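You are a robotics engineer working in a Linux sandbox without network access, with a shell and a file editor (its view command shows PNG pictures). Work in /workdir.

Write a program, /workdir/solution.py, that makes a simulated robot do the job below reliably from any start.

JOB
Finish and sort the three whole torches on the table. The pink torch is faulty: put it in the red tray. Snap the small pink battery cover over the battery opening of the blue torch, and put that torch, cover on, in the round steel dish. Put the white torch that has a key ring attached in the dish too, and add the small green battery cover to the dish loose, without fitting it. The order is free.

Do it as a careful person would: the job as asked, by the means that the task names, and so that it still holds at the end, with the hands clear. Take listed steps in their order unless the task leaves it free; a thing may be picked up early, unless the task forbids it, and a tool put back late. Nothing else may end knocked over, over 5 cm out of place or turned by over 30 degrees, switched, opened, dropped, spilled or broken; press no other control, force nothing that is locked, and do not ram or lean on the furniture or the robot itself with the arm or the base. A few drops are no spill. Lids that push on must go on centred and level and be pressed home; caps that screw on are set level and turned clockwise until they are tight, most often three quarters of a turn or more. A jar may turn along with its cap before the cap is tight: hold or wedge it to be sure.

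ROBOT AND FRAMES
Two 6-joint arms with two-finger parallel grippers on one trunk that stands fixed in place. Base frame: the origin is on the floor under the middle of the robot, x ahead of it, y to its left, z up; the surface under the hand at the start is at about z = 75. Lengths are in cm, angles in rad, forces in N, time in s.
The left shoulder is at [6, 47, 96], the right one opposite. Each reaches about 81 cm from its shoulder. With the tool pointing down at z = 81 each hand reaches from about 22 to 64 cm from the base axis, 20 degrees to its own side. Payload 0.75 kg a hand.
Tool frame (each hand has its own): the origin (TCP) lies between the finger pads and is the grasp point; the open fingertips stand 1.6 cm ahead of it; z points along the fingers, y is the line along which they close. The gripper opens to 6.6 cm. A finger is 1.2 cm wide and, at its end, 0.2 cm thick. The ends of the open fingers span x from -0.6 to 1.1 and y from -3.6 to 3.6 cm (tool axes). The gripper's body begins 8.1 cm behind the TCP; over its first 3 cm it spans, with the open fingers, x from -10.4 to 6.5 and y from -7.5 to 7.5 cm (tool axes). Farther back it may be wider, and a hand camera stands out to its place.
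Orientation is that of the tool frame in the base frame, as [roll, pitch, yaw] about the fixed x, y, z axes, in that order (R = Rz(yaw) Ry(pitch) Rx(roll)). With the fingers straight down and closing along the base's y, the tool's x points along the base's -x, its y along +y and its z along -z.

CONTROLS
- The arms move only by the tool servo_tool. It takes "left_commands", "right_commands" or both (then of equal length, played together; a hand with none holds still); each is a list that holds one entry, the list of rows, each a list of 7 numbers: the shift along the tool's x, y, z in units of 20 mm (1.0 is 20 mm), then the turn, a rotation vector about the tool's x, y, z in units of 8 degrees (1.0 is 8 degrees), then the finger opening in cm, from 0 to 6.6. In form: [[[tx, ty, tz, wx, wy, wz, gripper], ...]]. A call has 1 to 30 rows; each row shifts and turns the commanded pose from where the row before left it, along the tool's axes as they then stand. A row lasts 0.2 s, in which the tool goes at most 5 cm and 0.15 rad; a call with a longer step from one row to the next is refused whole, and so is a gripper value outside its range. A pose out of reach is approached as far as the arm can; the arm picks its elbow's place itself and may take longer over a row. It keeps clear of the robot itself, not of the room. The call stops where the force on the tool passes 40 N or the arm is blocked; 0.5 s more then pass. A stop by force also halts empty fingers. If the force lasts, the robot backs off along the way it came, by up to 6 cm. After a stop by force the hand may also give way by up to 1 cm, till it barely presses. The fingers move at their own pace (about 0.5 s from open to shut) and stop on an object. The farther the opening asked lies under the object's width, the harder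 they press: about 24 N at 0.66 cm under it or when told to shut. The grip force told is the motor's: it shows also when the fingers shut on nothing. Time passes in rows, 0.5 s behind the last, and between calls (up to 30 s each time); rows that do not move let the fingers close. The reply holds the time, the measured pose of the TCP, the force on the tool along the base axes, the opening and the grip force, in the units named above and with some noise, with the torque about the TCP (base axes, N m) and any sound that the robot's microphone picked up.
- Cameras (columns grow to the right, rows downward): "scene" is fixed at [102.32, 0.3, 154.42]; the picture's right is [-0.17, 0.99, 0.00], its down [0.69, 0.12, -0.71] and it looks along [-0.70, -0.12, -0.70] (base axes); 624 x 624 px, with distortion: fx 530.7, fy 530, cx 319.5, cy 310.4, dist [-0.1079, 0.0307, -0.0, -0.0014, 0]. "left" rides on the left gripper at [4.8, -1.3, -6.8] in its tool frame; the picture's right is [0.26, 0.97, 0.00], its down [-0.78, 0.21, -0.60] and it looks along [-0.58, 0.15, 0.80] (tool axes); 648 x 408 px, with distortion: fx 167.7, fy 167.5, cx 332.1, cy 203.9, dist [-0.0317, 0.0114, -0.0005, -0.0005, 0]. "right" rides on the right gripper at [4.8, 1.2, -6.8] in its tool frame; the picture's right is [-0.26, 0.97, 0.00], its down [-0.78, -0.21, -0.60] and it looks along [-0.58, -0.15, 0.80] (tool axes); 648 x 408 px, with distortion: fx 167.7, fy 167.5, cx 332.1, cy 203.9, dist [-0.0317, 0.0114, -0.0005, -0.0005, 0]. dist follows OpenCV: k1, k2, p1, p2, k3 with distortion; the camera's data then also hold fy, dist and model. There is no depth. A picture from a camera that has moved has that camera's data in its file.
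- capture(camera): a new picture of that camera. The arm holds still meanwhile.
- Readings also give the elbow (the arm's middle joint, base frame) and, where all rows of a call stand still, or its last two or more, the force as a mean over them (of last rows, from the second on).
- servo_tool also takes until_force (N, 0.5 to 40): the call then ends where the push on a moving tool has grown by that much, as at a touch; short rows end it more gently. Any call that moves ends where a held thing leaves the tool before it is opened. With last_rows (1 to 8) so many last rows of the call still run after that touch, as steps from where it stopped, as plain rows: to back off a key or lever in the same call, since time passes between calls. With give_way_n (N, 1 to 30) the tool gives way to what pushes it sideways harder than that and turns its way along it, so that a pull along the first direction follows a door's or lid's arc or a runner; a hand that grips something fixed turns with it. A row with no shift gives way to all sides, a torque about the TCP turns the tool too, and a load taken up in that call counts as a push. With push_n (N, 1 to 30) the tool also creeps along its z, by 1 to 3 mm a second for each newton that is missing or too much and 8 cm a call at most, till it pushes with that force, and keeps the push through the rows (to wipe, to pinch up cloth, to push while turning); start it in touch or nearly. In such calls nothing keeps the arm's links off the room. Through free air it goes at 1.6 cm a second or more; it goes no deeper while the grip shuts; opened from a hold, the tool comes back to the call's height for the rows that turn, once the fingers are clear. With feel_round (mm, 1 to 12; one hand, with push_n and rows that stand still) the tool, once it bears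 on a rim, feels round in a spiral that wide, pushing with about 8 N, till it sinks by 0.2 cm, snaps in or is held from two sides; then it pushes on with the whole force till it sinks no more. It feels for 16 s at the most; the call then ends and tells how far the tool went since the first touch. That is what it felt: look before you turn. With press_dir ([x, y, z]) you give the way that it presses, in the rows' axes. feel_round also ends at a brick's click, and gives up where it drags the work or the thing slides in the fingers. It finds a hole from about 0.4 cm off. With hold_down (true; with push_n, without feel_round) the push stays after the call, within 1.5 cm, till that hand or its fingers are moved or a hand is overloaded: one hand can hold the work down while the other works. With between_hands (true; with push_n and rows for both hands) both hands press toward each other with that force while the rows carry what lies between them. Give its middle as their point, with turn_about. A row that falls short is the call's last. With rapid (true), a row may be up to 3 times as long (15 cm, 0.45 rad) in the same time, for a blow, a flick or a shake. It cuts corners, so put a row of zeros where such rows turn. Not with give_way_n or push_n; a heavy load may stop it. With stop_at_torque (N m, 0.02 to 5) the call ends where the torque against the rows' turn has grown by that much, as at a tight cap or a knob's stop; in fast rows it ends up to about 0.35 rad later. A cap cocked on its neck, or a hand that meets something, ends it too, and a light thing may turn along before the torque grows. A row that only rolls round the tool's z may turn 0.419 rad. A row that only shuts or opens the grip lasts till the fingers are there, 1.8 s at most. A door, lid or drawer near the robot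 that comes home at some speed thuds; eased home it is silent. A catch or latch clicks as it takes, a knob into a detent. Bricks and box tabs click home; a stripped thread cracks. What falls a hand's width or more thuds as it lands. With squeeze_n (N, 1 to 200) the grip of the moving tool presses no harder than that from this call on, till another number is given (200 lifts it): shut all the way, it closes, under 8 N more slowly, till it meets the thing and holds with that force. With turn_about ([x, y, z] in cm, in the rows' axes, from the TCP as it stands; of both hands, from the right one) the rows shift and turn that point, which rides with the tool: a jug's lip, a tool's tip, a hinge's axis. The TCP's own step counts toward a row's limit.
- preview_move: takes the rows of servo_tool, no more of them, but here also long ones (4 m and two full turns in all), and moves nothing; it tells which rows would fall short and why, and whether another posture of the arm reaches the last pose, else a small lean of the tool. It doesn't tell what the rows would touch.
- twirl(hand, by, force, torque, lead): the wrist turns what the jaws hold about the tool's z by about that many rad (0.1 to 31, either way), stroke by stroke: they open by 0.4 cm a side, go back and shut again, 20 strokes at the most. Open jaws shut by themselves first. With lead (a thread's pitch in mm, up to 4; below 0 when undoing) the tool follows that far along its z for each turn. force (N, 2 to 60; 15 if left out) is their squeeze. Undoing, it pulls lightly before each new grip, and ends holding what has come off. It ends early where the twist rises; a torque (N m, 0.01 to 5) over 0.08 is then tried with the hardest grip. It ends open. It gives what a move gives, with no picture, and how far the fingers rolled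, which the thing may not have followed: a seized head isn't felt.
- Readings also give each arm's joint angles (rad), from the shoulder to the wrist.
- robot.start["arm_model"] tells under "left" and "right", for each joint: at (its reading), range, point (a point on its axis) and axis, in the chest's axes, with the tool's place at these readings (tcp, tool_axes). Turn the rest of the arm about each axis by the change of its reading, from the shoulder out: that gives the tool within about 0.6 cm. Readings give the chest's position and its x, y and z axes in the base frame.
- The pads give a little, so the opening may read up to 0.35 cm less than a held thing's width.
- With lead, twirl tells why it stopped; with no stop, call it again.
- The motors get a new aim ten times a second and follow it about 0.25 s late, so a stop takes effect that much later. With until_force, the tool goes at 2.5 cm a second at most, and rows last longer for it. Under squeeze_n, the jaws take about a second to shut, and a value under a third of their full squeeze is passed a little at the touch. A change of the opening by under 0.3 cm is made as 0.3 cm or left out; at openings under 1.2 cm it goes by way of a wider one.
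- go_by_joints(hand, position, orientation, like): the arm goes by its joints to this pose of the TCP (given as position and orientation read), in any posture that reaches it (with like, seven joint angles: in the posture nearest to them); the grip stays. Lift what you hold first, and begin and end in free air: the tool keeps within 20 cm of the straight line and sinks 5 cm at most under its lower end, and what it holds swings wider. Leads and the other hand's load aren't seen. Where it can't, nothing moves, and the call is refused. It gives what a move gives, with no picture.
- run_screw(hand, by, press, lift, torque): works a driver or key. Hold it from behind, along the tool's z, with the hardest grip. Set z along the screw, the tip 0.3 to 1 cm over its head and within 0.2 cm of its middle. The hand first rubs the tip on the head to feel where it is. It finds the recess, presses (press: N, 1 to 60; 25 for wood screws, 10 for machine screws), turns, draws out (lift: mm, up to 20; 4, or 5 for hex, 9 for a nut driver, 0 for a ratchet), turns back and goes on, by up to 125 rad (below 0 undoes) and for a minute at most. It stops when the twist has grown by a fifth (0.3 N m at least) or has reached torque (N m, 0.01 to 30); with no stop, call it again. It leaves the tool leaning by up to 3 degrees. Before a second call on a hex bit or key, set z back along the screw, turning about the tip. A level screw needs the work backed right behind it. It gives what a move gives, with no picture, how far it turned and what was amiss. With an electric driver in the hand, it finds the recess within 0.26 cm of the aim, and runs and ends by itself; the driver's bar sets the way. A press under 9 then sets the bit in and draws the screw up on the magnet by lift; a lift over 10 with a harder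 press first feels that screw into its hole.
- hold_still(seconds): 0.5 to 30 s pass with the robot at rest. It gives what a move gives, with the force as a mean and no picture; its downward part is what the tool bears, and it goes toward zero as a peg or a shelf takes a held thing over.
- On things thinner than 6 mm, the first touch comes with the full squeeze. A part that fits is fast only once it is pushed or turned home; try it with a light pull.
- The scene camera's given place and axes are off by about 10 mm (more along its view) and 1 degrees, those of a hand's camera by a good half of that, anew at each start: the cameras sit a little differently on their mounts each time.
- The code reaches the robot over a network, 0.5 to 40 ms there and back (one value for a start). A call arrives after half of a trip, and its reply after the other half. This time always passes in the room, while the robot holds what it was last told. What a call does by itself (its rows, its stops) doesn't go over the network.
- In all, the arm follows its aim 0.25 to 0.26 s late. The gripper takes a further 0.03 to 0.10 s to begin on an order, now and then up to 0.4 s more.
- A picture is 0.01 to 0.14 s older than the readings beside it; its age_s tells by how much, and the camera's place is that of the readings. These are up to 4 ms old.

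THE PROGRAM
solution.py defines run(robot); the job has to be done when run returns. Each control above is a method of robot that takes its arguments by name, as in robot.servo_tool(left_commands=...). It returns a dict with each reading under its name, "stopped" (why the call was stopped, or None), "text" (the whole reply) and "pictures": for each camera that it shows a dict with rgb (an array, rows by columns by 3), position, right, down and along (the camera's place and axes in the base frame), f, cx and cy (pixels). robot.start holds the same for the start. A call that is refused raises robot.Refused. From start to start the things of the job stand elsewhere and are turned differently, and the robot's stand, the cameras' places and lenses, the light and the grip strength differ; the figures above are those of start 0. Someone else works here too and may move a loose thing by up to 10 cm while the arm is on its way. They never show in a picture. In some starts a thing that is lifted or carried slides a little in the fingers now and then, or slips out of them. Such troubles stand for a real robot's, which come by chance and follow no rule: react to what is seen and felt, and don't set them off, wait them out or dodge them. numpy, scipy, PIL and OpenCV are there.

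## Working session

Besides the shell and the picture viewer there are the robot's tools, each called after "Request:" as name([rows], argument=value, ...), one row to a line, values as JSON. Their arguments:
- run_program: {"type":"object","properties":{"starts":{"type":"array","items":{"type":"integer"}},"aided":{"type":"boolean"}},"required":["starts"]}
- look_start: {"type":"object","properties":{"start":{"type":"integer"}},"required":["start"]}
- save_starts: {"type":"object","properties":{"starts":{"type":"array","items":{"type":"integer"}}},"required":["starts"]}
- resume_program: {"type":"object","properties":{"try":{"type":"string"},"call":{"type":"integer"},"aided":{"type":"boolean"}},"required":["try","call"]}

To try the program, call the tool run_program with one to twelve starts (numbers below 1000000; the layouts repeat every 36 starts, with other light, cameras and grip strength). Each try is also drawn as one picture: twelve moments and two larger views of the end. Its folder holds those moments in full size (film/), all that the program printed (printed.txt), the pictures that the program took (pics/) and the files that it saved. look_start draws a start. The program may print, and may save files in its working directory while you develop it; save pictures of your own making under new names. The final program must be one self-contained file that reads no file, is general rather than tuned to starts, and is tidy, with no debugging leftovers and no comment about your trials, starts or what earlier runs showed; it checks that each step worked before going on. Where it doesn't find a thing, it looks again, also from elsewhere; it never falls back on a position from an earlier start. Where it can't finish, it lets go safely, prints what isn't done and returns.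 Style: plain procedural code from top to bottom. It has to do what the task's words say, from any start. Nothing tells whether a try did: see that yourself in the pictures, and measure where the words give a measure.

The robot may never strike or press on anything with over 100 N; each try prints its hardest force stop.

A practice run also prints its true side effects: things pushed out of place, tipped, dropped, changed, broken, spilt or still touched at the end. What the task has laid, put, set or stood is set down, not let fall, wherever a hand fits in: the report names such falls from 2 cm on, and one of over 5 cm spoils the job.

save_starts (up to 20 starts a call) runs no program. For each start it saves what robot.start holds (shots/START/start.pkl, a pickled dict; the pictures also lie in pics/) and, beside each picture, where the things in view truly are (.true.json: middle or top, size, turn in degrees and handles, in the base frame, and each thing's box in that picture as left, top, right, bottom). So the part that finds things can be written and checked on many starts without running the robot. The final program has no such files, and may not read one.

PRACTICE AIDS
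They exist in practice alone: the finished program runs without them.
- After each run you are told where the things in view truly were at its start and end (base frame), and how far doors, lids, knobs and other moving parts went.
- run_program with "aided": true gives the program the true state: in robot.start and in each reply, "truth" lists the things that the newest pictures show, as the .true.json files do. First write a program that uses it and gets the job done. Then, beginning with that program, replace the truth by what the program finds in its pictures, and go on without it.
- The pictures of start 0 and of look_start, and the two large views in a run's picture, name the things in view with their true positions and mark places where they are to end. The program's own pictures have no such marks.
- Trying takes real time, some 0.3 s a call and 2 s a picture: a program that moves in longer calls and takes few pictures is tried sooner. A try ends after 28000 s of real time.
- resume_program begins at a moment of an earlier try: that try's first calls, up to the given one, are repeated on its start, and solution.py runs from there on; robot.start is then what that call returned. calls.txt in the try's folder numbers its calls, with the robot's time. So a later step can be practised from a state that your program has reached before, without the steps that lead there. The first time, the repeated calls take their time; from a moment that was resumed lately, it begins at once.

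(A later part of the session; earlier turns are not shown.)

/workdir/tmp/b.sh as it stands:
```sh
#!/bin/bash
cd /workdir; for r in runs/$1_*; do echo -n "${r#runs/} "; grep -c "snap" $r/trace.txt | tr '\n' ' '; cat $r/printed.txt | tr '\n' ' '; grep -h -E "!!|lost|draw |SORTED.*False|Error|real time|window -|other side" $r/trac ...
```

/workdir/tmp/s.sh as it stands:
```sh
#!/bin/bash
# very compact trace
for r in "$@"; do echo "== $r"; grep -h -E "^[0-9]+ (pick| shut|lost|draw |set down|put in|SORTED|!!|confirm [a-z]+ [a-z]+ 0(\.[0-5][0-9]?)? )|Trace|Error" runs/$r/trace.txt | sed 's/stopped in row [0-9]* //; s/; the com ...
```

Request:
run_program(starts=[2046,2054,2062,2063,2064,2065,2066,2067,2068,2069,2070,2071])

```text
start 2046: the program ran to its end; ended at 546 s after 278 calls; force stops 0; side effects: none; picture: runs/092_start2046/film.png
truly, at the start (base frame, cm): torch middle [48.1, 2.4, 76.5], turned -122.0 degrees; red reject tray middle [37.7, 38.4, 76.7], turned 19.0 degrees; covered torch middle [21.6, -3.0, 76.5], turned -102.0 degrees; steel parts dish middle [43.9, -17.5, 76.7], turned 82.0 degrees; battery cover middle [38.6, -31.6, 75.2], turned -164.0 degrees; torch middle [64.9, -22.9, 76.2], turned -69.0 degrees; battery cover middle [35.0, 10.0, 75.2], turned 90.0 degrees; mating upper half middle [57.0, 13.8, 75.7], turned 41.0 degrees; lower shell middle [58.5, 9.9, 75.7], turned 71.0 degrees; light module middle [58.4, 3.9, 75.7], turned -131.0 degrees; light module middle [58.1, -1.9, 75.5], turned -96.0 degrees; light module middle [62.0, -5.9, 75.5], turned -80.0 degrees; light module middle [61.6, 2.3, 75.7], turned -106.0 degrees; light module middle [62.3, -0.5, 75.7], turned 59.0 degrees; mating upper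 half middle [63.0, 9.4, 75.7], turned -166.0 degrees; hair tie middle [66.7, -36.2, 81.1], turned 90.0 degrees
truly, at the end (base frame, cm): red reject tray middle [37.7, 38.4, 76.7], turned 19.0 degrees; covered torch middle [45.5, -18.1, 76.6], turned 47.0 degrees; steel parts dish middle [43.9, -17.4, 76.7], turned 82.0 degrees; torch middle [43.7, -15.5, 77.0], turned -136.0 degrees; press lever middle [53.9, 51.2, 100.2], turned to -0.0 degrees (shut 0.0, open 100.0); battery cover middle [43.6, -17.7, 77.5], turned 46.0 degrees; press ram middle [59.0, 47.0, 91.0], slid to -0.0 (shut 0.0, open 5.2); microfibre cloth middle [29.8, -66.3, 75.3], its own corners [[40.7, -76.5, 75.3], [40.2, -56.0, 75.3], [19.6, -56.5, 75.3], [20.1, -76.9, 75.4]], 100% lying open; index card middle [51.0, -57.0, 75.1], turned 90.0 degrees; screw jar middle [46.0, 66.0, 78.0], turned 90.0 degrees; hair tie middle [66.7, -36.2, 81.1], turned 90.0 degrees; tuck box lid middle [67.0, -37.0, 80.4], turned to -0.0 degrees (shut 0.0, open 150.0); mating upper half middle [57.0, 13.8, 75.7], turned 41.0 degrees
truly, parts that move: press lever turns from 0 (shut) to 100 (open) degrees: -0 at the start, -0 to -0 on the way, -0 at the end; press ram slides from 0 (shut) to 52 (open) mm: -0 at the start, -0 to -0 on the way, -0 at the end; tuck box lid turns from 0 (shut) to 150 (open) degrees: -0 at the start, -0 to -0 on the way, -0 at the end; screwdriver direction slider slides from 0 (shut) to 7 (open) mm: 0 at the start, 0 to 0 on the way, 0 at the end; module switch slides from 0 (shut) to 0 (open) mm: -0 at the start, -0 to -0 on the way, -0 at the end; torch button slides from 0 (shut) to 1 (open) mm: -0 at the start, -0 to -0 on the way, -0 at the end

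start 2054: the program ran to its end; ended at 535 s after 274 calls; force stops 0; side effects: none; picture: runs/092_start2054/film.png
truly, at the start (base frame, cm): torch middle [41.8, 1.5, 76.5], turned -125.0 degrees; red reject tray middle [33.0, 27.9, 76.7], turned 164.0 degrees; covered torch middle [32.5, 1.1, 76.5], turned 34.0 degrees; steel parts dish middle [49.8, -17.5, 76.7], turned 13.0 degrees; battery cover middle [37.1, -26.3, 75.2], turned -37.0 degrees; torch middle [64.9, -22.9, 76.2], turned -69.0 degrees; battery cover middle [35.0, 10.0, 75.2], turned 90.0 degrees; mating upper half middle [57.0, 13.8, 75.7], turned 41.0 degrees; lower shell middle [58.5, 9.9, 75.7], turned 71.0 degrees; light module middle [58.4, 3.9, 75.7], turned -131.0 degrees; light module middle [58.1, -2.0, 75.5], turned -96.0 degrees; light module middle [62.0, -5.9, 75.5], turned -80.0 degrees; hair tie middle [66.7, -36.2, 81.1], turned 90.0 degrees; mating upper half middle [63.0, 9.3, 75.7], turned -166.0 degrees; light module middle [61.6, 2.3, 75.7], turned -106.0 degrees; light module middle [62.3, -0.5, 75.7], turned 59.0 degrees
truly, at the end (base frame, cm): torch middle [34.7, 29.4, 76.6], turned -54.0 degrees; red reject tray middle [33.0, 27.9, 76.7], turned 164.0 degrees; covered torch middle [51.0, -19.0, 76.9], turned 66.0 degrees; steel parts dish middle [49.8, -17.5, 76.7], turned 13.0 degrees; torch middle [49.0, -16.2, 76.8], turned 42.0 degrees; press lever middle [53.9, 51.2, 100.2], turned to -0.0 degrees (shut 0.0, open 100.0); press ram middle [59.0, 47.0, 91.0], slid to -0.0 (shut 0.0, open 5.2); battery cover middle [50.5, -19.5, 78.8], turned 67.0 degrees; microfibre cloth middle [29.8, -66.3, 75.3], its own corners [[40.6, -76.5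, 75.3], [40.1, -56.1, 75.3], [19.5, -56.5, 75.3], [20.0, -76.9, 75.4]], 100% lying open; index card middle [51.0, -57.0, 75.1], turned 90.0 degrees; hair tie middle [66.7, -36.2, 81.1], turned 90.0 degrees
truly, parts that move: press lever turns from 0 (shut) to 100 (open) degrees: -0 at the start, -0 to -0 on the way, -0 at the end; press ram slides from 0 (shut) to 52 (open) mm: -0 at the start, -0 to -0 on the way, -0 at the end; tuck box lid turns from 0 (shut) to 150 (open) degrees: -0 at the start, -0 to -0 on the way, -0 at the end; screwdriver direction slider slides from 0 (shut) to 7 (open) mm: 0 at the start, 0 to 0 on the way, 0 at the end; torch button slides from 0 (shut) to 1 (open) mm: -0 at the start, -0 to -0 on the way, -0 at the end; module switch slides from 0 (shut) to 0 (open) mm: -0 at the start, -0 to -0 on the way, -0 at the end

start 2062: the program ran to its end; ended at 695 s after 339 calls; force stops 0; side effects: none; picture: runs/092_start2062/film.png
truly, at the start (base frame, cm): torch middle [48.9, 16.7, 76.5], turned -113.0 degrees; red reject tray middle [28.2, 13.0, 76.7], turned -1.0 degrees; covered torch middle [40.4, 4.0, 76.5], turned -76.0 degrees; steel parts dish middle [44.2, -8.5, 76.7], turned -82.0 degrees; battery cover middle [26.5, -7.7, 75.2], turned -135.0 degrees; torch middle [64.9, -22.9, 76.2], turned -69.0 degrees; battery cover middle [35.0, 10.0, 75.2], turned 90.0 degrees; mating upper half middle [57.0, 13.8, 75.7], turned 41.0 degrees; lower shell middle [58.5, 9.9, 75.7], turned 71.0 degrees; light module middle [58.4, 3.9, 75.7], turned -131.0 degrees; light module middle [58.1, -2.0, 75.5], turned -96.0 degrees; mating upper half middle [63.0, 9.3, 75.7], turned -166.0 degrees; press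 lever middle [53.9, 51.2, 100.2], turned to -0.0 degrees (shut 0.0, open 100.0); light module middle [61.6, 2.3, 75.7], turned -106.0 degrees; mating upper half middle [64.9, 13.5, 75.5], turned 161.0 degrees; mating upper half middle [64.1, 6.3, 75.9], turned 112.0 degrees
truly, at the end (base frame, cm): torch middle [28.0, 13.7, 76.6], turned -91.0 degrees; red reject tray middle [25.2, 12.7, 76.7], turned -3.0 degrees; covered torch middle [45.2, -9.1, 76.6], turned 50.0 degrees; steel parts dish middle [44.2, -8.5, 76.7], turned -82.0 degrees; battery cover middle [44.0, -8.6, 75.6], turned -137.0 degrees; torch middle [43.2, -6.5, 76.8], turned -136.0 degrees; press lever middle [53.9, 51.2, 100.2], turned to -0.0 degrees (shut 0.0, open 100.0); press ram middle [59.0, 47.0, 91.0], slid to -0.0 (shut 0.0, open 5.2); microfibre cloth middle [29.8, -66.3, 75.3], its own corners [[40.6, -76.5, 75.3], [40.1, -56.1, 75.3], [19.5, -56.5, 75.3], [20.0, -76.9, 75.4]], 100% lying open; index card middle [51.0, -57.0, 75.1], turned 90.0 degrees; battery cover middle [43.4, -8.8, 77.6], turned 50.0 degrees; hair tie middle [66.7, -36.2, 81.1], turned 90.0 degrees; tuck box lid middle [67.0, -37.0, 80.4], turned to -0.0 degrees (shut 0.0, open 150.0)
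truly, parts that move: press lever turns from 0 (shut) to 100 (open) degrees: -0 at the start, -0 to -0 on the way, -0 at the end; press ram slides from 0 (shut) to 52 (open) mm: -0 at the start, -0 to -0 on the way, -0 at the end; tuck box lid turns from 0 (shut) to 150 (open) degrees: -0 at the start, -0 to -0 on the way, -0 at the end; screwdriver direction slider slides from 0 (shut) to 7 (open) mm: 0 at the start, 0 to 0 on the way, 0 at the end; torch button slides from 0 (shut) to 1 (open) mm: -0 at the start, -0 to -0 on the way, -0 at the end

start 2063: the program ran to its end; ended at 821 s after 384 calls; force stops 0; side effects: none; picture: runs/092_start2063/film.png
truly, at the start (base frame, cm): torch middle [46.9, 2.9, 76.5], turned -101.0 degrees; red reject tray middle [42.3, 31.0, 76.7], turned 85.0 degrees; covered torch middle [26.0, -10.5, 76.5], turned -133.0 degrees; steel parts dish middle [49.1, -26.0, 76.7], turned 170.0 degrees; battery cover middle [32.1, -13.7, 75.2], turned -76.0 degrees; torch middle [69.9, -27.9, 76.2], turned -69.0 degrees; battery cover middle [40.0, 5.0, 75.2], turned 90.0 degrees; light module middle [63.1, -7.0, 75.5], turned -96.0 degrees; hair tie middle [71.7, -41.2, 81.1], turned 90.0 degrees; light module middle [67.0, -10.9, 75.5], turned -80.0 degrees; tuck box lid middle [72.0, -42.0, 80.4], turned to -0.0 degrees (shut 0.0, open 150.0); light module middle [72.7, -15.7, 75.7], turned -17.0 degrees; light module middle [67.3, -5.5, 75.7], turned 59.0 degrees; tuck box middle [71.7, -42.0, 77.7], turned 90.0 degrees; light module middle [63.4, -1.1, 75.7], turned -131.0 degrees; light module middle [66.6, -2.7, 75.7], turned -106.0 degrees
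truly, at the end (base frame, cm): torch middle [42.0, 28.2, 76.6], turned -8.0 degrees; red reject tray middle [42.3, 31.0, 76.7], turned 85.0 degrees; covered torch middle [49.7, -28.1, 76.9], turned 41.0 degrees; steel parts dish middle [49.2, -26.5, 76.7], turned 139.0 degrees; torch middle [48.9, -25.4, 76.6], turned 33.0 degrees; press lever middle [58.9, 46.2, 100.2], turned to -0.0 degrees (shut 0.0, open 100.0); battery cover middle [48.8, -28.3, 78.7], turned 40.0 degrees; press ram middle [64.0, 42.0, 91.0], slid to -0.0 (shut 0.0, open 5.2); microfibre cloth middle [34.8, -71.3, 75.3], its own corners [[45.6, -81.5, 75.3], [45.1, -61.1, 75.3], [24.5, -61.5, 75.3], [25.0, -81.9, 75.4]], 100% lying open; index card middle [56.0, -62.0, 75.1], turned 90.0 degrees
truly, parts that move: tuck box lid turns from 0 (shut) to 150 (open) degrees: -0 at the start, -0 to -0 on the way, -0 at the end; press lever turns from 0 (shut) to 100 (open) degrees: -0 at the start, -0 to -0 on the way, -0 at the end; press ram slides from 0 (shut) to 52 (open) mm: -0 at the start, -0 to -0 on the way, -0 at the end; screwdriver direction slider slides from 0 (shut) to 7 (open) mm: 0 at the start, 0 to 0 on the way, 0 at the end; screwdriver run key slides from 0 (shut) to 2 (open) mm: -0 at the start, -0 to -0 on the way, -0 at the end; module switch slides from 0 (shut) to 0 (open) mm: -0 at the start, -0 to -0 on the way, -0 at the end; torch button slides from 0 (shut) to 1 (open) mm: -0 at the start, -0 to -0 on the way, -0 at the end

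start 2064: the program ran to its end; ended at 501 s after 259 calls; force stops 0; side effects: none; picture: runs/092_start2064/film.png
truly, at the start (base frame, cm): torch middle [53.6, 12.1, 76.5], turned 139.0 degrees; red reject tray middle [29.0, 20.5, 76.7], turned 102.0 degrees; covered torch middle [41.9, -3.9, 76.5], turned 96.0 degrees; steel parts dish middle [47.5, -19.2, 76.7], turned -158.0 degrees; battery cover middle [26.5, -19.2, 75.2], turned 7.0 degrees; torch middle [69.9, -27.8, 76.2], turned -69.0 degrees; battery cover middle [40.0, 5.0, 75.2], turned 90.0 degrees; mating upper half middle [62.0, 8.8, 75.7], turned 41.0 degrees
truly, at the end (base frame, cm): torch middle [28.4, 20.8, 76.9], turned 134.0 degrees; red reject tray middle [29.0, 20.5, 76.7], turned 102.0 degrees; covered torch middle [49.0, -19.8, 76.8], turned 42.0 degrees; steel parts dish middle [47.5, -19.2, 76.7], turned -158.0 degrees; battery cover middle [47.6, -19.1, 75.6], turned 6.0 degrees; torch middle [46.6, -17.8, 76.7], turned 30.0 degrees; press lever middle [58.9, 46.2, 100.2], turned to -0.0 degrees (shut 0.0, open 100.0); battery cover middle [47.9, -19.7, 78.6], turned 42.0 degrees; press ram middle [64.0, 42.0, 91.0], slid to -0.0 (shut 0.0, open 5.2); screw jar middle [51.0, 61.0, 78.0], turned 90.0 degrees; microfibre cloth middle [34.8, -71.3, 75.3], its own corners [[45.7, -81.5, 75.3], [45.2, -61.0, 75.3], [24.6, -61.5, 75.3], [25.1, -81.9, 75.4]], 100% lying open
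truly, parts that move: press lever turns from 0 (shut) to 100 (open) degrees: -0 at the start, -0 to -0 on the way, -0 at the end; press ram slides from 0 (shut) to 52 (open) mm: -0 at the start, -0 to -0 on the way, -0 at the end; screwdriver direction slider slides from 0 (shut) to 7 (open) mm: 0 at the start, 0 to 0 on the way, 0 at the end; tuck box lid turns from 0 (shut) to 150 (open) degrees: -0 at the start, -0 to -0 on the way, -0 at the end; torch button slides from 0 (shut) to 1 (open) mm: -0 at the start, -0 to -0 on the way, -0 at the end

start 2065: the program ran to its end; ended at 697 s after 331 calls; force stops 0; side effects: none; picture: runs/092_start2065/film.png
truly, at the start (base frame, cm): torch middle [41.8, -3.4, 76.5], turned -134.0 degrees; red reject tray middle [38.6, 27.9, 76.7], turned -165.0 degrees; covered torch middle [32.6, -16.2, 76.5], turned -13.0 degrees; steel parts dish middle [49.4, -14.9, 76.7], turned -90.0 degrees; battery cover middle [24.2, -30.7, 75.2], turned -31.0 degrees; torch middle [64.9, -32.9, 76.2], turned -69.0 degrees; battery cover middle [35.0, 0.0, 75.2], turned 90.0 degrees; mating upper half middle [57.0, 3.8, 75.7], turned 41.0 degrees; lower shell middle [58.5, -0.1, 75.7], turned 71.0 degrees; light module middle [58.4, -6.1, 75.7], turned -131.0 degrees; hair tie middle [66.7, -46.2, 81.1], turned 90.0 degrees; light module middle [58.1, -12.0, 75.5], turned -96.0 degrees; mating upper half middle [63.0, -0.7, 75.7], turned -166.0 degrees; tuck box lid middle [67.0, -47.0, 80.4], turned to -0.0 degrees (shut 0.0, open 150.0); light module middle [61.6, -7.7, 75.7], turned -106.0 degrees; mating upper half middle [64.9, 3.5, 75.5], turned 161.0 degrees
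truly, at the end (base frame, cm): red reject tray middle [38.6, 27.9, 76.7], turned -165.0 degrees; covered torch middle [51.1, -17.0, 76.9], turned 48.0 degrees; steel parts dish middle [49.4, -14.9, 76.7], turned -90.0 degrees; battery cover middle [49.5, -15.0, 75.6], turned 31.0 degrees; torch middle [48.2, -13.6, 76.8], turned 16.0 degrees; press lever middle [53.9, 41.2, 100.2], turned to -0.0 degrees (shut 0.0, open 100.0); press ram middle [59.0, 37.0, 91.0], slid to -0.0 (shut 0.0, open 5.2); screw jar middle [46.0, 56.0, 78.0], turned 90.0 degrees; battery cover middle [50.9, -17.8, 78.7], turned 48.0 degrees; hair tie middle [66.7, -46.2, 81.1], turned 90.0 degrees; tuck box lid middle [67.0, -47.0, 80.4], turned to -0.0 degrees (shut 0.0, open 150.0); index card middle [51.0, -67.0, 75.1], turned 90.0 degrees
truly, parts that move: tuck box lid turns from 0 (shut) to 150 (open) degrees: -0 at the start, -0 to -0 on the way, -0 at the end; press lever turns from 0 (shut) to 100 (open) degrees: -0 at the start, -0 to -0 on the way, -0 at the end; press ram slides from 0 (shut) to 52 (open) mm: -0 at the start, -0 to -0 on the way, -0 at the end; screwdriver direction slider slides from 0 (shut) to 7 (open) mm: 0 at the start, 0 to 0 on the way, 0 at the end; screwdriver run key slides from 0 (shut) to 2 (open) mm: -0 at the start, -0 to -0 on the way, -0 at the end; module switch slides from 0 (shut) to 0 (open) mm: -0 at the start, -0 to -0 on the way, -0 at the end; torch button slides from 0 (shut) to 1 (open) mm: -0 at the start, -0 to -0 on the way, -0 at the end

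start 2066: the program ran to its end; ended at 550 s after 279 calls; force stops 0; side effects: none; picture: runs/092_start2066/film.png
truly, at the start (base frame, cm): torch middle [49.2, -4.3, 76.5], turned -32.0 degrees; red reject tray middle [30.7, 27.3, 76.7], turned 80.0 degrees; covered torch middle [33.7, -15.8, 76.5], turned 40.0 degrees; steel parts dish middle [46.6, -21.7, 76.7], turned 10.0 degrees; battery cover middle [23.5, -26.6, 75.2], turned 141.0 degrees; torch middle [64.9, -27.9, 76.2], turned -69.0 degrees; battery cover middle [35.0, 5.0, 75.2], turned 90.0 degrees; mating upper half middle [57.0, 8.8, 75.7], turned 41.0 degrees; lower shell middle [58.5, 4.9, 75.7], turned 71.0 degrees; light module middle [58.4, -1.1, 75.7], turned -131.0 degrees; light module middle [58.1, -7.0, 75.5], turned -96.0 degrees; mating upper half middle [63.0, 4.3, 75.7], turned -166.0 degrees; light module middle [61.6, -2.7, 75.7], turned -106.0 degrees; mating upper half middle [64.1, 1.3, 75.9], turned 112.0 degrees; mating upper half middle [64.9, 8.5, 75.5], turned 161.0 degrees; light module middle [62.3, -5.5, 75.7], turned 59.0 degrees
truly, at the end (base frame, cm): torch middle [30.8, 27.8, 76.9], turned -41.0 degrees; red reject tray middle [30.7, 27.4, 76.7], turned 81.0 degrees; covered torch middle [47.5, -21.9, 76.7], turned 49.0 degrees; steel parts dish middle [46.6, -21.6, 76.7], turned 10.0 degrees; torch middle [45.1, -19.6, 76.6], turned -133.0 degrees; battery cover middle [45.7, -21.7, 77.8], turned 48.0 degrees; press ram middle [59.0, 42.0, 91.0], slid to -0.0 (shut 0.0, open 5.2); microfibre cloth middle [29.8, -71.3, 75.3], its own corners [[40.6, -81.5, 75.3], [40.1, -61.1, 75.3], [19.5, -61.5, 75.3], [20.0, -81.9, 75.4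]], 100% lying open; hair tie middle [66.7, -41.2, 81.1], turned 90.0 degrees; tuck box lid middle [67.0, -42.0, 80.4], turned to -0.0 degrees (shut 0.0, open 150.0)
truly, parts that move: press lever turns from 0 (shut) to 100 (open) degrees: -0 at the start, -0 to -0 on the way, -0 at the end; press ram slides from 0 (shut) to 52 (open) mm: -0 at the start, -0 to -0 on the way, -0 at the end; tuck box lid turns from 0 (shut) to 150 (open) degrees: -0 at the start, -0 to -0 on the way, -0 at the end; screwdriver direction slider slides from 0 (shut) to 7 (open) mm: 0 at the start, 0 to 0 on the way, 0 at the end; screwdriver run key slides from 0 (shut) to 2 (open) mm: -0 at the start, -0 to -0 on the way, -0 at the end; torch button slides from 0 (shut) to 1 (open) mm: -0 at the start, -0 to -0 on the way, -0 at the end

start 2067: the program ran to its end; ended at 509 s after 266 calls; force stops 0; side effects: none; picture: runs/092_start2067/film.png
truly, at the start (base frame, cm): torch middle [41.6, 2.1, 76.5], turned 109.0 degrees; red reject tray middle [31.5, 18.7, 76.7], turned 23.0 degrees; covered torch middle [30.9, 4.6, 76.5], turned 97.0 degrees; steel parts dish middle [43.8, -28.6, 76.7], turned -176.0 degrees; battery cover middle [23.9, -23.1, 75.2], turned 97.0 degrees; torch middle [64.9, -32.9, 76.2], turned -69.0 degrees; battery cover middle [35.0, 0.0, 75.2], turned 90.0 degrees; light module middle [58.1, -12.0, 75.5], turned -96.0 degrees; mating upper half middle [57.0, 3.8, 75.7], turned 41.0 degrees; light module middle [62.0, -15.9, 75.5], turned -80.0 degrees; lower shell middle [58.5, -0.1, 75.7], turned 71.0 degrees; light module middle [58.4, -6.1, 75.7], turned -131.0 degrees; light module middle [62.3, -10.5, 75.7], turned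 59.0 degrees; light module middle [61.6, -7.7, 75.7], turned -106.0 degrees
truly, at the end (base frame, cm): torch middle [29.0, 17.1, 76.6], turned 112.0 degrees; red reject tray middle [31.5, 18.7, 76.7], turned 23.0 degrees; covered torch middle [45.1, -29.3, 76.6], turned -145.0 degrees; steel parts dish middle [43.8, -28.6, 76.7], turned -176.0 degrees; torch middle [42.8, -26.5, 76.6], turned -146.0 degrees; press lever middle [53.9, 41.2, 100.2], turned to -0.0 degrees (shut 0.0, open 100.0); battery cover middle [44.8, -27.3, 76.9], turned -144.0 degrees; press ram middle [59.0, 37.0, 91.0], slid to -0.0 (shut 0.0, open 5.2); screw jar middle [46.0, 56.0, 78.0], turned 90.0 degrees; hair tie middle [66.7, -46.2, 81.1], turned 90.0 degrees
truly, parts that move: press lever turns from 0 (shut) to 100 (open) degrees: -0 at the start, -0 to -0 on the way, -0 at the end; press ram slides from 0 (shut) to 52 (open) mm: -0 at the start, -0 to -0 on the way, -0 at the end; screwdriver direction slider slides from 0 (shut) to 7 (open) mm: 0 at the start, 0 to 0 on the way, 0 at the end; screwdriver run key slides from 0 (shut) to 2 (open) mm: -0 at the start, -0 to -0 on the way, -0 at the end; tuck box lid turns from 0 (shut) to 150 (open) degrees: -0 at the start, -0 to -0 on the way, -0 at the end; torch button slides from 0 (shut) to 1 (open) mm: -0 at the start, -0 to -0 on the way, -0 at the end; module switch slides from 0 (shut) to 0 (open) mm: -0 at the start, -0 to -0 on the way, -0 at the end

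start 2068: the program ran to its end; ended at 479 s after 251 calls; force stops 0; side effects: none; picture: runs/092_start2068/film.png
truly, at the start (base frame, cm): torch middle [46.9, 17.9, 76.5], turned 156.0 degrees; red reject tray middle [28.9, 29.7, 76.7], turned -144.0 degrees; covered torch middle [29.1, -7.4, 76.5], turned -95.0 degrees; steel parts dish middle [49.9, -19.4, 76.7], turned 115.0 degrees; battery cover middle [28.5, -15.9, 75.2], turned 111.0 degrees; torch middle [64.9, -22.9, 76.2], turned -69.0 degrees; battery cover middle [35.0, 10.0, 75.2], turned 90.0 degrees; mating upper half middle [57.0, 13.8, 75.7], turned 41.0 degrees; lower shell middle [58.5, 9.9, 75.7], turned 71.0 degrees; light module middle [58.4, 3.9, 75.7], turned -131.0 degrees; light module middle [58.1, -1.9, 75.5], turned -96.0 degrees; light module middle [61.6, 2.3, 75.7], turned -106.0 degrees; mating upper half middle [63.0, 9.4, 75.7], turned -166.0 degrees; mating upper half middle [64.1, 6.4, 75.9], turned 112.0 degrees; light module middle [62.3, -0.5, 75.7], turned 59.0 degrees; mating upper half middle [64.9, 13.5, 75.5], turned 161.0 degrees
truly, at the end (base frame, cm): torch middle [29.5, 31.9, 76.6], turned 156.0 degrees; red reject tray middle [28.9, 29.7, 76.7], turned -144.0 degrees; covered torch middle [50.2, -20.4, 76.7], turned 17.0 degrees; steel parts dish middle [49.9, -19.4, 76.7], turned 115.0 degrees; torch middle [49.1, -17.4, 76.7], turned 8.0 degrees; press lever middle [53.9, 51.2, 100.2], turned to -0.0 degrees (shut 0.0, open 100.0); press ram middle [59.0, 47.0, 91.0], slid to -0.0 (shut 0.0, open 5.2); battery cover middle [49.0, -19.3, 77.9], turned 16.0 degrees; microfibre cloth middle [29.8, -66.3, 75.3], its own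 corners [[40.7, -76.5, 75.3], [40.2, -56.0, 75.3], [19.6, -56.5, 75.3], [20.1, -76.9, 75.4]], 100% lying open; index card middle [51.0, -57.0, 75.1], turned 90.0 degrees; hair tie middle [66.7, -36.2, 81.1], turned 90.0 degrees; tuck box lid middle [67.0, -37.0, 80.4], turned to -0.0 degrees (shut 0.0, open 150.0); mating upper half middle [57.0, 13.8, 75.7], turned 41.0 degrees
truly, parts that move: press lever turns from 0 (shut) to 100 (open) degrees: -0 at the start, -0 to -0 on the way, -0 at the end; press ram slides from 0 (shut) to 52 (open) mm: -0 at the start, -0 to -0 on the way, -0 at the end; tuck box lid turns from 0 (shut) to 150 (open) degrees: -0 at the start, -0 to -0 on the way, -0 at the end; screwdriver direction slider slides from 0 (shut) to 7 (open) mm: 0 at the start, 0 to 0 on the way, 0 at the end; torch button slides from 0 (shut) to 1 (open) mm: -0 at the start, -0 to -0 on the way, -0 at the end; module switch slides from 0 (shut) to 0 (open) mm: -0 at the start, -0 to -0 on the way, -0 at the end

start 2069: the program ran to its end; ended at 484 s after 249 calls; force stops 0; side effects: none; picture: runs/092_start2069/film.png
truly, at the start (base frame, cm): torch middle [50.5, -0.7, 76.5], turned 118.0 degrees; red reject tray middle [41.2, 33.2, 76.7], turned -79.0 degrees; covered torch middle [37.2, -14.0, 76.5], turned 164.0 degrees; steel parts dish middle [53.7, -17.4, 76.7], turned -73.0 degrees; battery cover middle [29.7, -26.7, 75.2], turned 56.0 degrees; torch middle [69.9, -27.9, 76.2], turned -69.0 degrees; battery cover middle [40.0, 5.0, 75.2], turned 90.0 degrees; mating upper half middle [62.0, 8.8, 75.7], turned 41.0 degrees; lower shell middle [63.5, 4.9, 75.7], turned 71.0 degrees; light module middle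 [63.4, -1.1, 75.7], turned -131.0 degrees; light module middle [63.1, -7.0, 75.5], turned -96.0 degrees; light module middle [66.6, -2.7, 75.7], turned -106.0 degrees; mating upper half middle [68.0, 4.3, 75.7], turned -166.0 degrees; light module middle [67.3, -5.5, 75.7], turned 59.0 degrees; mating upper half middle [69.1, 1.3, 75.9], turned 112.0 degrees; light module middle [67.0, -10.9, 75.5], turned -80.0 degrees
truly, at the end (base frame, cm): torch middle [39.1, 31.7, 76.6], turned 144.0 degrees; red reject tray middle [41.2, 33.2, 76.7], turned -79.0 degrees; covered torch middle [54.6, -17.9, 76.7], turned 40.0 degrees; steel parts dish middle [53.7, -17.4, 76.7], turned -73.0 degrees; torch middle [52.6, -15.5, 76.7], turned 26.0 degrees; press lever middle [58.9, 46.2, 100.2], turned to -0.0 degrees (shut 0.0, open 100.0); press ram middle [64.0, 42.0, 91.0], slid to -0.0 (shut 0.0, open 5.2); battery cover middle [52.9, -17.3, 77.7], turned 40.0 degrees; screw jar middle [51.0, 61.0, 78.0], turned 90.0 degrees; microfibre cloth middle [34.8, -71.3, 75.3], its own corners [[45.6, -81.5, 75.3], [45.1, -61.1, 75.3], [24.5, -61.5, 75.3], [25.0, -81.9, 75.4]], 100% lying open
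truly, parts that move: press lever turns from 0 (shut) to 100 (open) degrees: -0 at the start, -0 to -0 on the way, -0 at the end; press ram slides from 0 (shut) to 52 (open) mm: -0 at the start, -0 to -0 on the way, -0 at the end; screwdriver direction slider slides from 0 (shut) to 7 (open) mm: 0 at the start, 0 to 0 on the way, 0 at the end; tuck box lid turns from 0 (shut) to 150 (open) degrees: -0 at the start, -0 to -0 on the way, -0 at the end; torch button slides from 0 (shut) to 1 (open) mm: -0 at the start, -0 to -0 on the way, -0 at the end; module switch slides from 0 (shut) to 0 (open) mm: -0 at the start, -0 to -0 on the way, -0 at the end

start 2070: the program ran to its end; ended at 553 s after 287 calls; force stops 0; side effects: none; picture: runs/092_start2070/film.png
truly, at the start (base frame, cm): torch middle [44.8, -0.1, 76.5], turned -176.0 degrees; red reject tray middle [33.2, 16.8, 76.7], turned -111.0 degrees; covered torch middle [24.0, -10.8, 76.5], turned 133.0 degrees; steel parts dish middle [46.3, -21.2, 76.7], turned -115.0 degrees; battery cover middle [28.4, -38.7, 75.2], turned 177.0 degrees; torch middle [59.9, -27.9, 76.2], turned -69.0 degrees; battery cover middle [30.0, 5.0, 75.2], turned 90.0 degrees; mating upper half middle [52.0, 8.8, 75.7], turned 41.0 degrees; lower shell middle [53.5, 4.9, 75.7], turned 71.0 degrees; light module middle [53.4, -1.1, 75.7], turned -131.0 degrees; light module middle [53.1, -7.0, 75.5], turned -96.0 degrees; light module middle [56.6, -2.7, 75.7], turned -106.0 degrees; mating upper half middle [58.0, 4.3, 75.7], turned -166.0 degrees; light module middle [57.3, -5.5, 75.7], turned 59.0 degrees; mating upper half middle [59.1, 1.3, 75.9], turned 112.0 degrees; mating upper half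 middle [59.9, 8.5, 75.5], turned 161.0 degrees
truly, at the end (base frame, cm): torch middle [34.4, 17.7, 76.6], turned -53.0 degrees; red reject tray middle [33.2, 16.8, 76.7], turned -111.0 degrees; covered torch middle [46.8, -23.7, 76.9], turned 16.0 degrees; steel parts dish middle [46.3, -21.2, 76.7], turned -115.0 degrees; torch middle [45.8, -19.7, 76.7], turned 16.0 degrees; press lever middle [48.9, 46.2, 100.2], turned to -0.0 degrees (shut 0.0, open 100.0); press ram middle [54.0, 42.0, 91.0], slid to -0.0 (shut 0.0, open 5.2); battery cover middle [46.3, -24.4, 78.7], turned 19.0 degrees; hair tie middle [61.7, -41.2, 81.1], turned 90.0 degrees; tuck box lid middle [62.0, -42.0, 80.4], turned to -0.0 degrees (shut 0.0, open 150.0); index card middle [46.0, -62.0, 75.1], turned 90.0 degrees; tuck box middle [61.7, -42.0, 77.7], turned 90.0 degrees; microfibre cloth middle [24.8, -71.3, 75.3], its own corners [[35.6, -81.5, 75.3], [35.1, -61.1, 75.3], [14.5, -61.5, 75.3], [15.0, -81.9, 75.4]], 100% lying open; mating upper half middle [52.0, 8.8, 75.7], turned 41.0 degrees
truly, parts that move: press lever turns from 0 (shut) to 100 (open) degrees: -0 at the start, -0 to -0 on the way, -0 at the end; press ram slides from 0 (shut) to 52 (open) mm: -0 at the start, -0 to -0 on the way, -0 at the end; tuck box lid turns from 0 (shut) to 150 (open) degrees: -0 at the start, -0 to -0 on the way, -0 at the end; screwdriver direction slider slides from 0 (shut) to 7 (open) mm: 0 at the start, 0 to 0 on the way, 0 at the end; screwdriver run key slides from 0 (shut) to 2 (open) mm: -0 at the start, -0 to -0 on the way, -0 at the end; module switch slides from 0 (shut) to 0 (open) mm: -0 at the start, -0 to -0 on the way, -0 at the end; torch button slides from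 0 (shut) to 1 (open) mm: -0 at the start, -0 to -0 on the way, -0 at the end

start 2071: the program ran to its end; ended at 533 s after 269 calls; force stops 0; side effects: none; picture: runs/092_start2071/film.png
truly, at the start (base frame, cm): torch middle [49.7, 20.0, 76.5], turned 142.0 degrees; red reject tray middle [32.2, 25.7, 76.7], turned -125.0 degrees; covered torch middle [29.9, 0.2, 76.5], turned -176.0 degrees; steel parts dish middle [48.4, 0.2, 76.7], turned 76.0 degrees; battery cover middle [30.1, -25.8, 75.2], turned 31.0 degrees; torch middle [69.9, -17.9, 76.2], turned -69.0 degrees; battery cover middle [40.0, 15.0, 75.2], turned 90.0 degrees; mating upper half middle [62.0, 18.8, 75.7], turned 41.0 degrees; lower shell middle [63.5, 14.9, 75.7], turned 71.0 degrees; light module middle [63.4, 8.9, 75.7], turned -131.0 degrees; light module middle [63.1, 3.0, 75.5], turned -96.0 degrees; light module middle [66.6, 7.3, 75.7], turned -106.0 degrees; light module middle [67.0, -0.9, 75.5], turned -80.0 degrees; mating upper half middle [68.0, 14.3, 75.7], turned -166.0 degrees; light module middle [67.3, 4.5, 75.7], turned 59.0 degrees
truly, at the end (base frame, cm): torch middle [30.1, 24.7, 76.6], turned 128.0 degrees; red reject tray middle [32.2, 25.7, 76.7], turned -126.0 degrees; covered torch middle [50.2, -1.1, 76.9], turned 57.0 degrees; steel parts dish middle [48.4, 0.5, 76.7], turned 79.0 degrees; battery cover middle [48.4, 0.5, 75.6], turned 48.0 degrees; torch middle [47.9, 2.2, 76.6], turned 23.0 degrees; microfibre cloth middle [34.8, -61.3, 75.3], its own corners [[45.6, -71.5, 75.3], [45.1, -51.1, 75.3], [24.5, -51.5, 75.3], [25.0, -71.9, 75.4]], 100% lying open; index card middle [56.0, -52.0, 75.1], turned 90.0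 degrees
truly, parts that move: press ram slides from 0 (shut) to 52 (open) mm: -0 at the start, -0 to -0 on the way, -0 at the end; press lever turns from 0 (shut) to 100 (open) degrees: -0 at the start, -0 to -0 on the way, -0 at the end; tuck box lid turns from 0 (shut) to 150 (open) degrees: -0 at the start, -0 to -0 on the way, -0 at the end; torch button slides from 0 (shut) to 1 (open) mm: -0 at the start, -0 to -0 on the way, -0 at the end; module switch slides from 0 (shut) to 0 (open) mm: -0 at the start, -0 to -0 on the way, -0 at the end
```

```bash
cd /workdir; tmp/b.sh 092 | cut -c1-400; W=330 tmp/s.sh 092_start2062 092_start2063 092_start2065
```

```text
092_start2046 1 278 |
092_start2054 1 274 |
092_start2062 1 110 draw left 9.6 3.9 |125 draw left 9.4 3.9 |153 draw left 11.2 3.8 |166 draw left 1.2 3.0 |339 |
092_start2063 1 74 !! drop|74 lost green cover 0.0|81 SORTED green cover False False|81 draw right 17.4 4.4 |124 draw right 33.6 4.9 |150  other side |155 !! drop|155 lost green cover 0.39|162 SORTED green cover False False|162 draw right 5.6 3.7 |384 |
092_start2064 1 60 SORTED green cover False False|259 |
092_start2065 1 71 SORTED pink torch False False|331 |
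092_start2066 1 279 |
092_start2067 1 54 draw right 1.8 3.5 |266 |
092_start2068 1 251 |
092_start2069 1 249 |
092_start2070 1 66 !! drop|66 lost green cover 0.0|70 SORTED green cover False False|78 SORTED green cover False False|240 !! drop|240 lost pink cover 0.0|287 |
092_start2071 1 269 |
== 092_start2062
30 left pink-torch (180,0,0,2.2) shut 2.41 PUT => True True
58 right green-cover (0,0,0,-0.2) shut 1.19 PUT => True True
86 right white-torch (0,0,21,2.4) shut 2.49 PUT => True True
 [110 draw left 9.6 3.9 <[35.23 9.74 76.7 ] [-180. -34. -173.]> [0.99 0.12 0. ]] [125 draw left 9.4 3.9 <[35.25 9.66 76.7 ] [-180. -34. -176.]> [1. 0.07 0. ]]
146 left pink-cover (0,-12,0,-0.2) [153 draw left 11.2 3.8 <[34.93 9.46 76.91] [180. -17. 176.]> [ 1. -0.08 0. ]] [166 draw left 1.2 3.0 <[35.87 9.29 76.98] [-180. 0. -175.]> [1. 0.08 0. ]]
183 left pink-cover (0,0,0,-0.2) shut 1.16 SET
209 left blue-torch (0,24,0,-1.1) shut 2.15 SET
237 right blue-torch (0,40,0,-1.1) shut 2.15
263 left pink-cover (180,-24,0,-0.2) shut 1.19 [321 !! heard: snap] PUT => True True

== 092_start2063
32 left pink-torch (180,30,8,2.35) shut 2.44 PUT => True True
62 right green-cover (0,0,0,-0.2) shut 1.2 PUT [74 !! (right hand): the held thing left the tool] [74 lost green cover 0.0] => False False
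 [81 draw right 17.4 4.4 <[ 44.87 -21.55 76.7 ] [180. -34. -48.]> [-0.67 0.74 0. ]] [124 draw right 33.6 4.9 <[ 45.81 -22.18 76.98] [-180. 0. -123.]> [0.55 0.83 0. ]]
144 right green-cover (0,0,0,-0.2) shut 1.2 PUT [155 !! (right hand): the held thing left the tool] [155 lost green cover 0.39] => False False
 [162 draw right 5.6 3.7 <[ 44.65 -21.37 76.98] [180. 0. -42.]> [-0.74 0.68 0. ]]
180 right green-cover (0,0,0,-0.2) shut 1.18 PUT => True True
210 right white-torch (0,15,30,2.475) shut 2.46 PUT => True True
240 left pink-cover (0,-12,0,-0.2)
252 right blue-torch (0,24,0,-1.1) shut 2.16 SET
277 right blue-torch (0,40,0,-1.1) shut 2.16
303 left pink-cover (180,-24,0,-0.2) shut 1.18 [363 !! heard: snap] PUT => True True

== 092_start2065
34 left pink-torch (180,15,15,2.2750000000000004) shut 2.44 PUT SET => False False
74 left pink-torch (180,15,15,2.2750000000000004) shut 2.43 PUT => True True
108 right green-cover (180,-12,0,-0.2) shut 1.15 PUT => True True
136 right white-torch (0,15,15,2.475) shut 2.48 PUT => True True
161 left pink-cover (0,-12,0,-0.2)
171 right blue-torch (0,0,0,2.4) shut 2.44 SET
199 right blue-torch (0,24,0,-1.1) shut 2.95 SET
228 right blue-torch (0,40,0,-1.1) shut 2.16
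252 left pink-cover (180,-24,0,-0.2) shut 1.15 [312 !! heard: snap] PUT => True True
```

```bash
cd /workdir; awk '$1>=26 && $1<=108' runs/092_start2065/trace.txt | grep -v "changed\| down" | cut -c1-200; echo; awk '$1>=70 && $1<=210' runs/092_start2063/trace.txt | grep -v "changed\| down" | cut -c1-170 | head -70
```

```text
26 map 7
27   sight dish 0.79 <[ 49.81 -14.84  75.  ] [-2.  2. 11.]>
27   sight tray
27   sight pink torch 0.84 <[42.28 -3.18 76.5 ] [   0.    7. -135.]>
27   sight white torch 0.84 <[ 65.16 -33.41  76.2 ] [-97.  -0. -69.]>
27   sight blue torch 0.77 <[ 32.01 -16.62  76.2 ] [-98.   0.  -3.]>
27   sight pink cover 0.93 <[35.48  0.36 75.  ] [ 0. -0. 89.]>
27   sight green cover 0.82 <[ 24.24 -30.36  75.  ] [  0.   0. 154.]>
28   sight tray
30   sight tray 0.75 <[39.31 28.63 75.  ] [ 0.  1. 14.]>
31 reach pink torch 1.5 0.5
34 confirm pink torch 0.9 [133] <[42.44 -3.03 76.52] [  -1.    6. -135.]>
34 pick left pink torch (180, 15, 15, 2.2750000000000004) 2.67
37  near True [92] 0.88 <[42.44 -3.02 76.54] [  -1.    6. -135.]>
40  near True [35, 35] 0.76 <[42.44 -3.02 76.56] [  -1.    6. -135.]>
43  at [ 0.    0.03  0.01 -0.1   0.    0.  ] [-8.   8.4  1.2]
44  shut 2.44 2.67 [ 0.02 -0.   -0.01 -0.   -0.1  -0.  ]
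44 put in pink torch <[40.93 27.4  78.07] [164.  14. 146.]>
47   stands tray 0.37 [0.77 0.15]
48   stands tray 0.38 [ 0.21 -0.21]
50   sight tray
53  load [50, 51] 0.43 [-0.09 -0.13  0.02  0.1  -3.4  -0.5 ]
57  load [44, 44] 0.49 [-0.09 -0.11 -0.02  0.   -1.4   0.3 ]
67   sight tray
67   sight pink torch 0.84 <[42.28 -3.52 76.5 ] [   0.    7. -134.]>
68   sight tray
70   sight tray 0.72 <[39.3  28.61 75.  ] [-0.  1. 14.]>
71 SORTED pink torch False False
71 reach pink torch 1.6 0.5
74 confirm pink torch 0.9 [131] <[42.42 -3.39 76.52] [  -1.    6. -134.]>
74 pick left pink torch (180, 15, 15, 2.2750000000000004) 2.67
76  near True [88, 91] 0.9 <[42.4  -3.37 76.54] [  -1.    6. -134.]>
79  near True [45, 44] 0.75 <[42.41 -3.35 76.55] [  -1.    6. -134.]>
82  at [ 0.01  0.02 -0.08 -0.    0.    0.1 ] [-14.4  19.    0. ]
83  shut 2.43 2.67 [ 0.04 -0.    0.06 -0.   -0.   -0.  ]
83 put in pink torch <[40.91 27.36 78.15] [164.  14. 146.]>
86   stands tray 0.32 [0.81 0.18]
87   stands tray 0.39 [ 0.21 -0.2 ]
99   sight pink torch
100   sight pink torch
102   sight pink torch 0.84 <[40.69 30.78 76.2 ] [-98.   0. -38.]>
103 SORTED pink torch True True
103 reach green cover 0.4 0.4
105 confirm green cover 0.91 [95] <[ 24.17 -30.27  75.  ] [ -0.   0. -32.]>
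108 confirm green cover 0.93 [126] <[ 24.19 -30.27  75.  ] [ -0.  -0. -31.]>
108 pick right green cover (180, -12, 0, -0.2) 1.27

71  at [-0.09 -0.11 -0.08 -0.5   0.2   0.  ] [-2.4 -4.2  6.9]
72  held back 2.07 [-3.7 -4.   9.2]
73  shut 1.2 1.27 [ 0.1   0.    0.08 -0.    0.4  -0.  ]
73 put in green cover <[ 49.56 -26.1   77.6 ] [-179.    9. -150.]>
74 !! stopped in row 13 (right hand): the held thing left the tool; the commanded pose is now the measured one
74 lost green cover 0.0
81   sight green cover 0.84 <[ 45.14 -21.85  75.  ] [   0.    0. -144.]>
81 SORTED green cover False False
81 reach green cover 21.3 21.3
81 draw right 17.4 4.4 <[ 44.87 -21.55  76.7 ] [180. -34. -48.]> [-0.67  0.74  0.  ]
92  drawn [-2.18  2.7   0.04 -0.3  -0.5  -0.5 ] [ -2.3 -10.3   4.8]
98   sight green cover 0.66 <[ 45.67 -22.27  75.  ] [   0.   -0. -150.]>
100   sight green cover
102   sight green cover
104   sight green cover
106   sight green cover
107   sight green cover
109   sight green cover
113   sight green cover
115   sight green cover
117   sight green cover
119   sight green cover
120   sight green cover
122   sight green cover
124   sight green cover 0.66 <[ 45.67 -22.27  75.  ] [   0.   -0. -150.]>
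124   sight green cover
124   sight green cover
124   sight green cover
124   sight green cover
124   sight green cover
124   sight green cover 0.79 <[ 45.7  -22.34  75.  ] [   0.    0. -148.]>
124   sight green cover
124   sight green cover 0.74 <[ 45.7  -22.36  75.  ] [  -0.   -0. -150.]>
124   sight green cover
124   sight green cover 0.74 <[ 45.71 -22.36  75.  ] [  -0.   -0. -150.]>
124   sight green cover
124   sight green cover
124   sight green cover
124   sight green cover
124   sight green cover
124   sight green cover
124   sight green cover
124   sight green cover
124   sight green cover
124   sight green cover
124   sight green cover
124   sight green cover
124   sight green cover
124   sight green cover 0.7 <[ 45.66 -22.3   75.  ] [  -0.   -0. -150.]>
124   sight green cover
124 reach green cover 12.9 12.9
124 draw right 33.6 4.9 <[ 45.81 -22.18  76.98] [-180.    0. -123.]> [0.55 0.83 0.  ]
135  drawn [ 3.31  3.79  0.08  0.2  -0.9  -0.1 ] [7.3 3.  3.9]
141   sight green cover 0.83 <[ 44.66 -21.31  75.  ] [ 0. -0. 42.]>
141 reach green cover 19.8 19.8
144 confirm green cover 0.67 [237] <[ 44.8  -21.29  75.  ] [  -0.    0. -139.]>
144 pick right green cover (0, 0, 0, -0.2) 1.27
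147  near True [220] 0.78 <[ 44.8  -21.29  75.  ] [  -0.    0. -139.]>
150  near True [134] 0.81 <[ 44.81 -21.3   75.  ] [  -0.    0. -140.]>
150  hollow 0.288
150  other side <[ 44.71 -21.35  75.53] [ 180.   -0. -140.]>
153  at [-0.37 -0.16 -0.44 -0.6   0.7   0.1 ] [ 3.4  1.2 11.5]
154  shut 1.2 1.27 [ 0.41  0.    0.43  0.    1.   -0.  ]
154 put in green cover <[ 50.06 -25.83  77.48] [-180.    0. -150.]>
155 !! stopped in row 5 (right hand): the held thing left the tool; the commanded pose is now the measured one
155 lost green cover 0.39
162   sight dish 0.76 <[ 49.71 -26.62  75.  ] [-2.  0.  0.]> 0.56 [71.9  16.95]
162   sight green cover 0.9 <[ 44.79 -21.51  75.  ] [-0. -0. 41.]>
162 SORTED green cover False False
162 reach green cover 17.9 17.9
```

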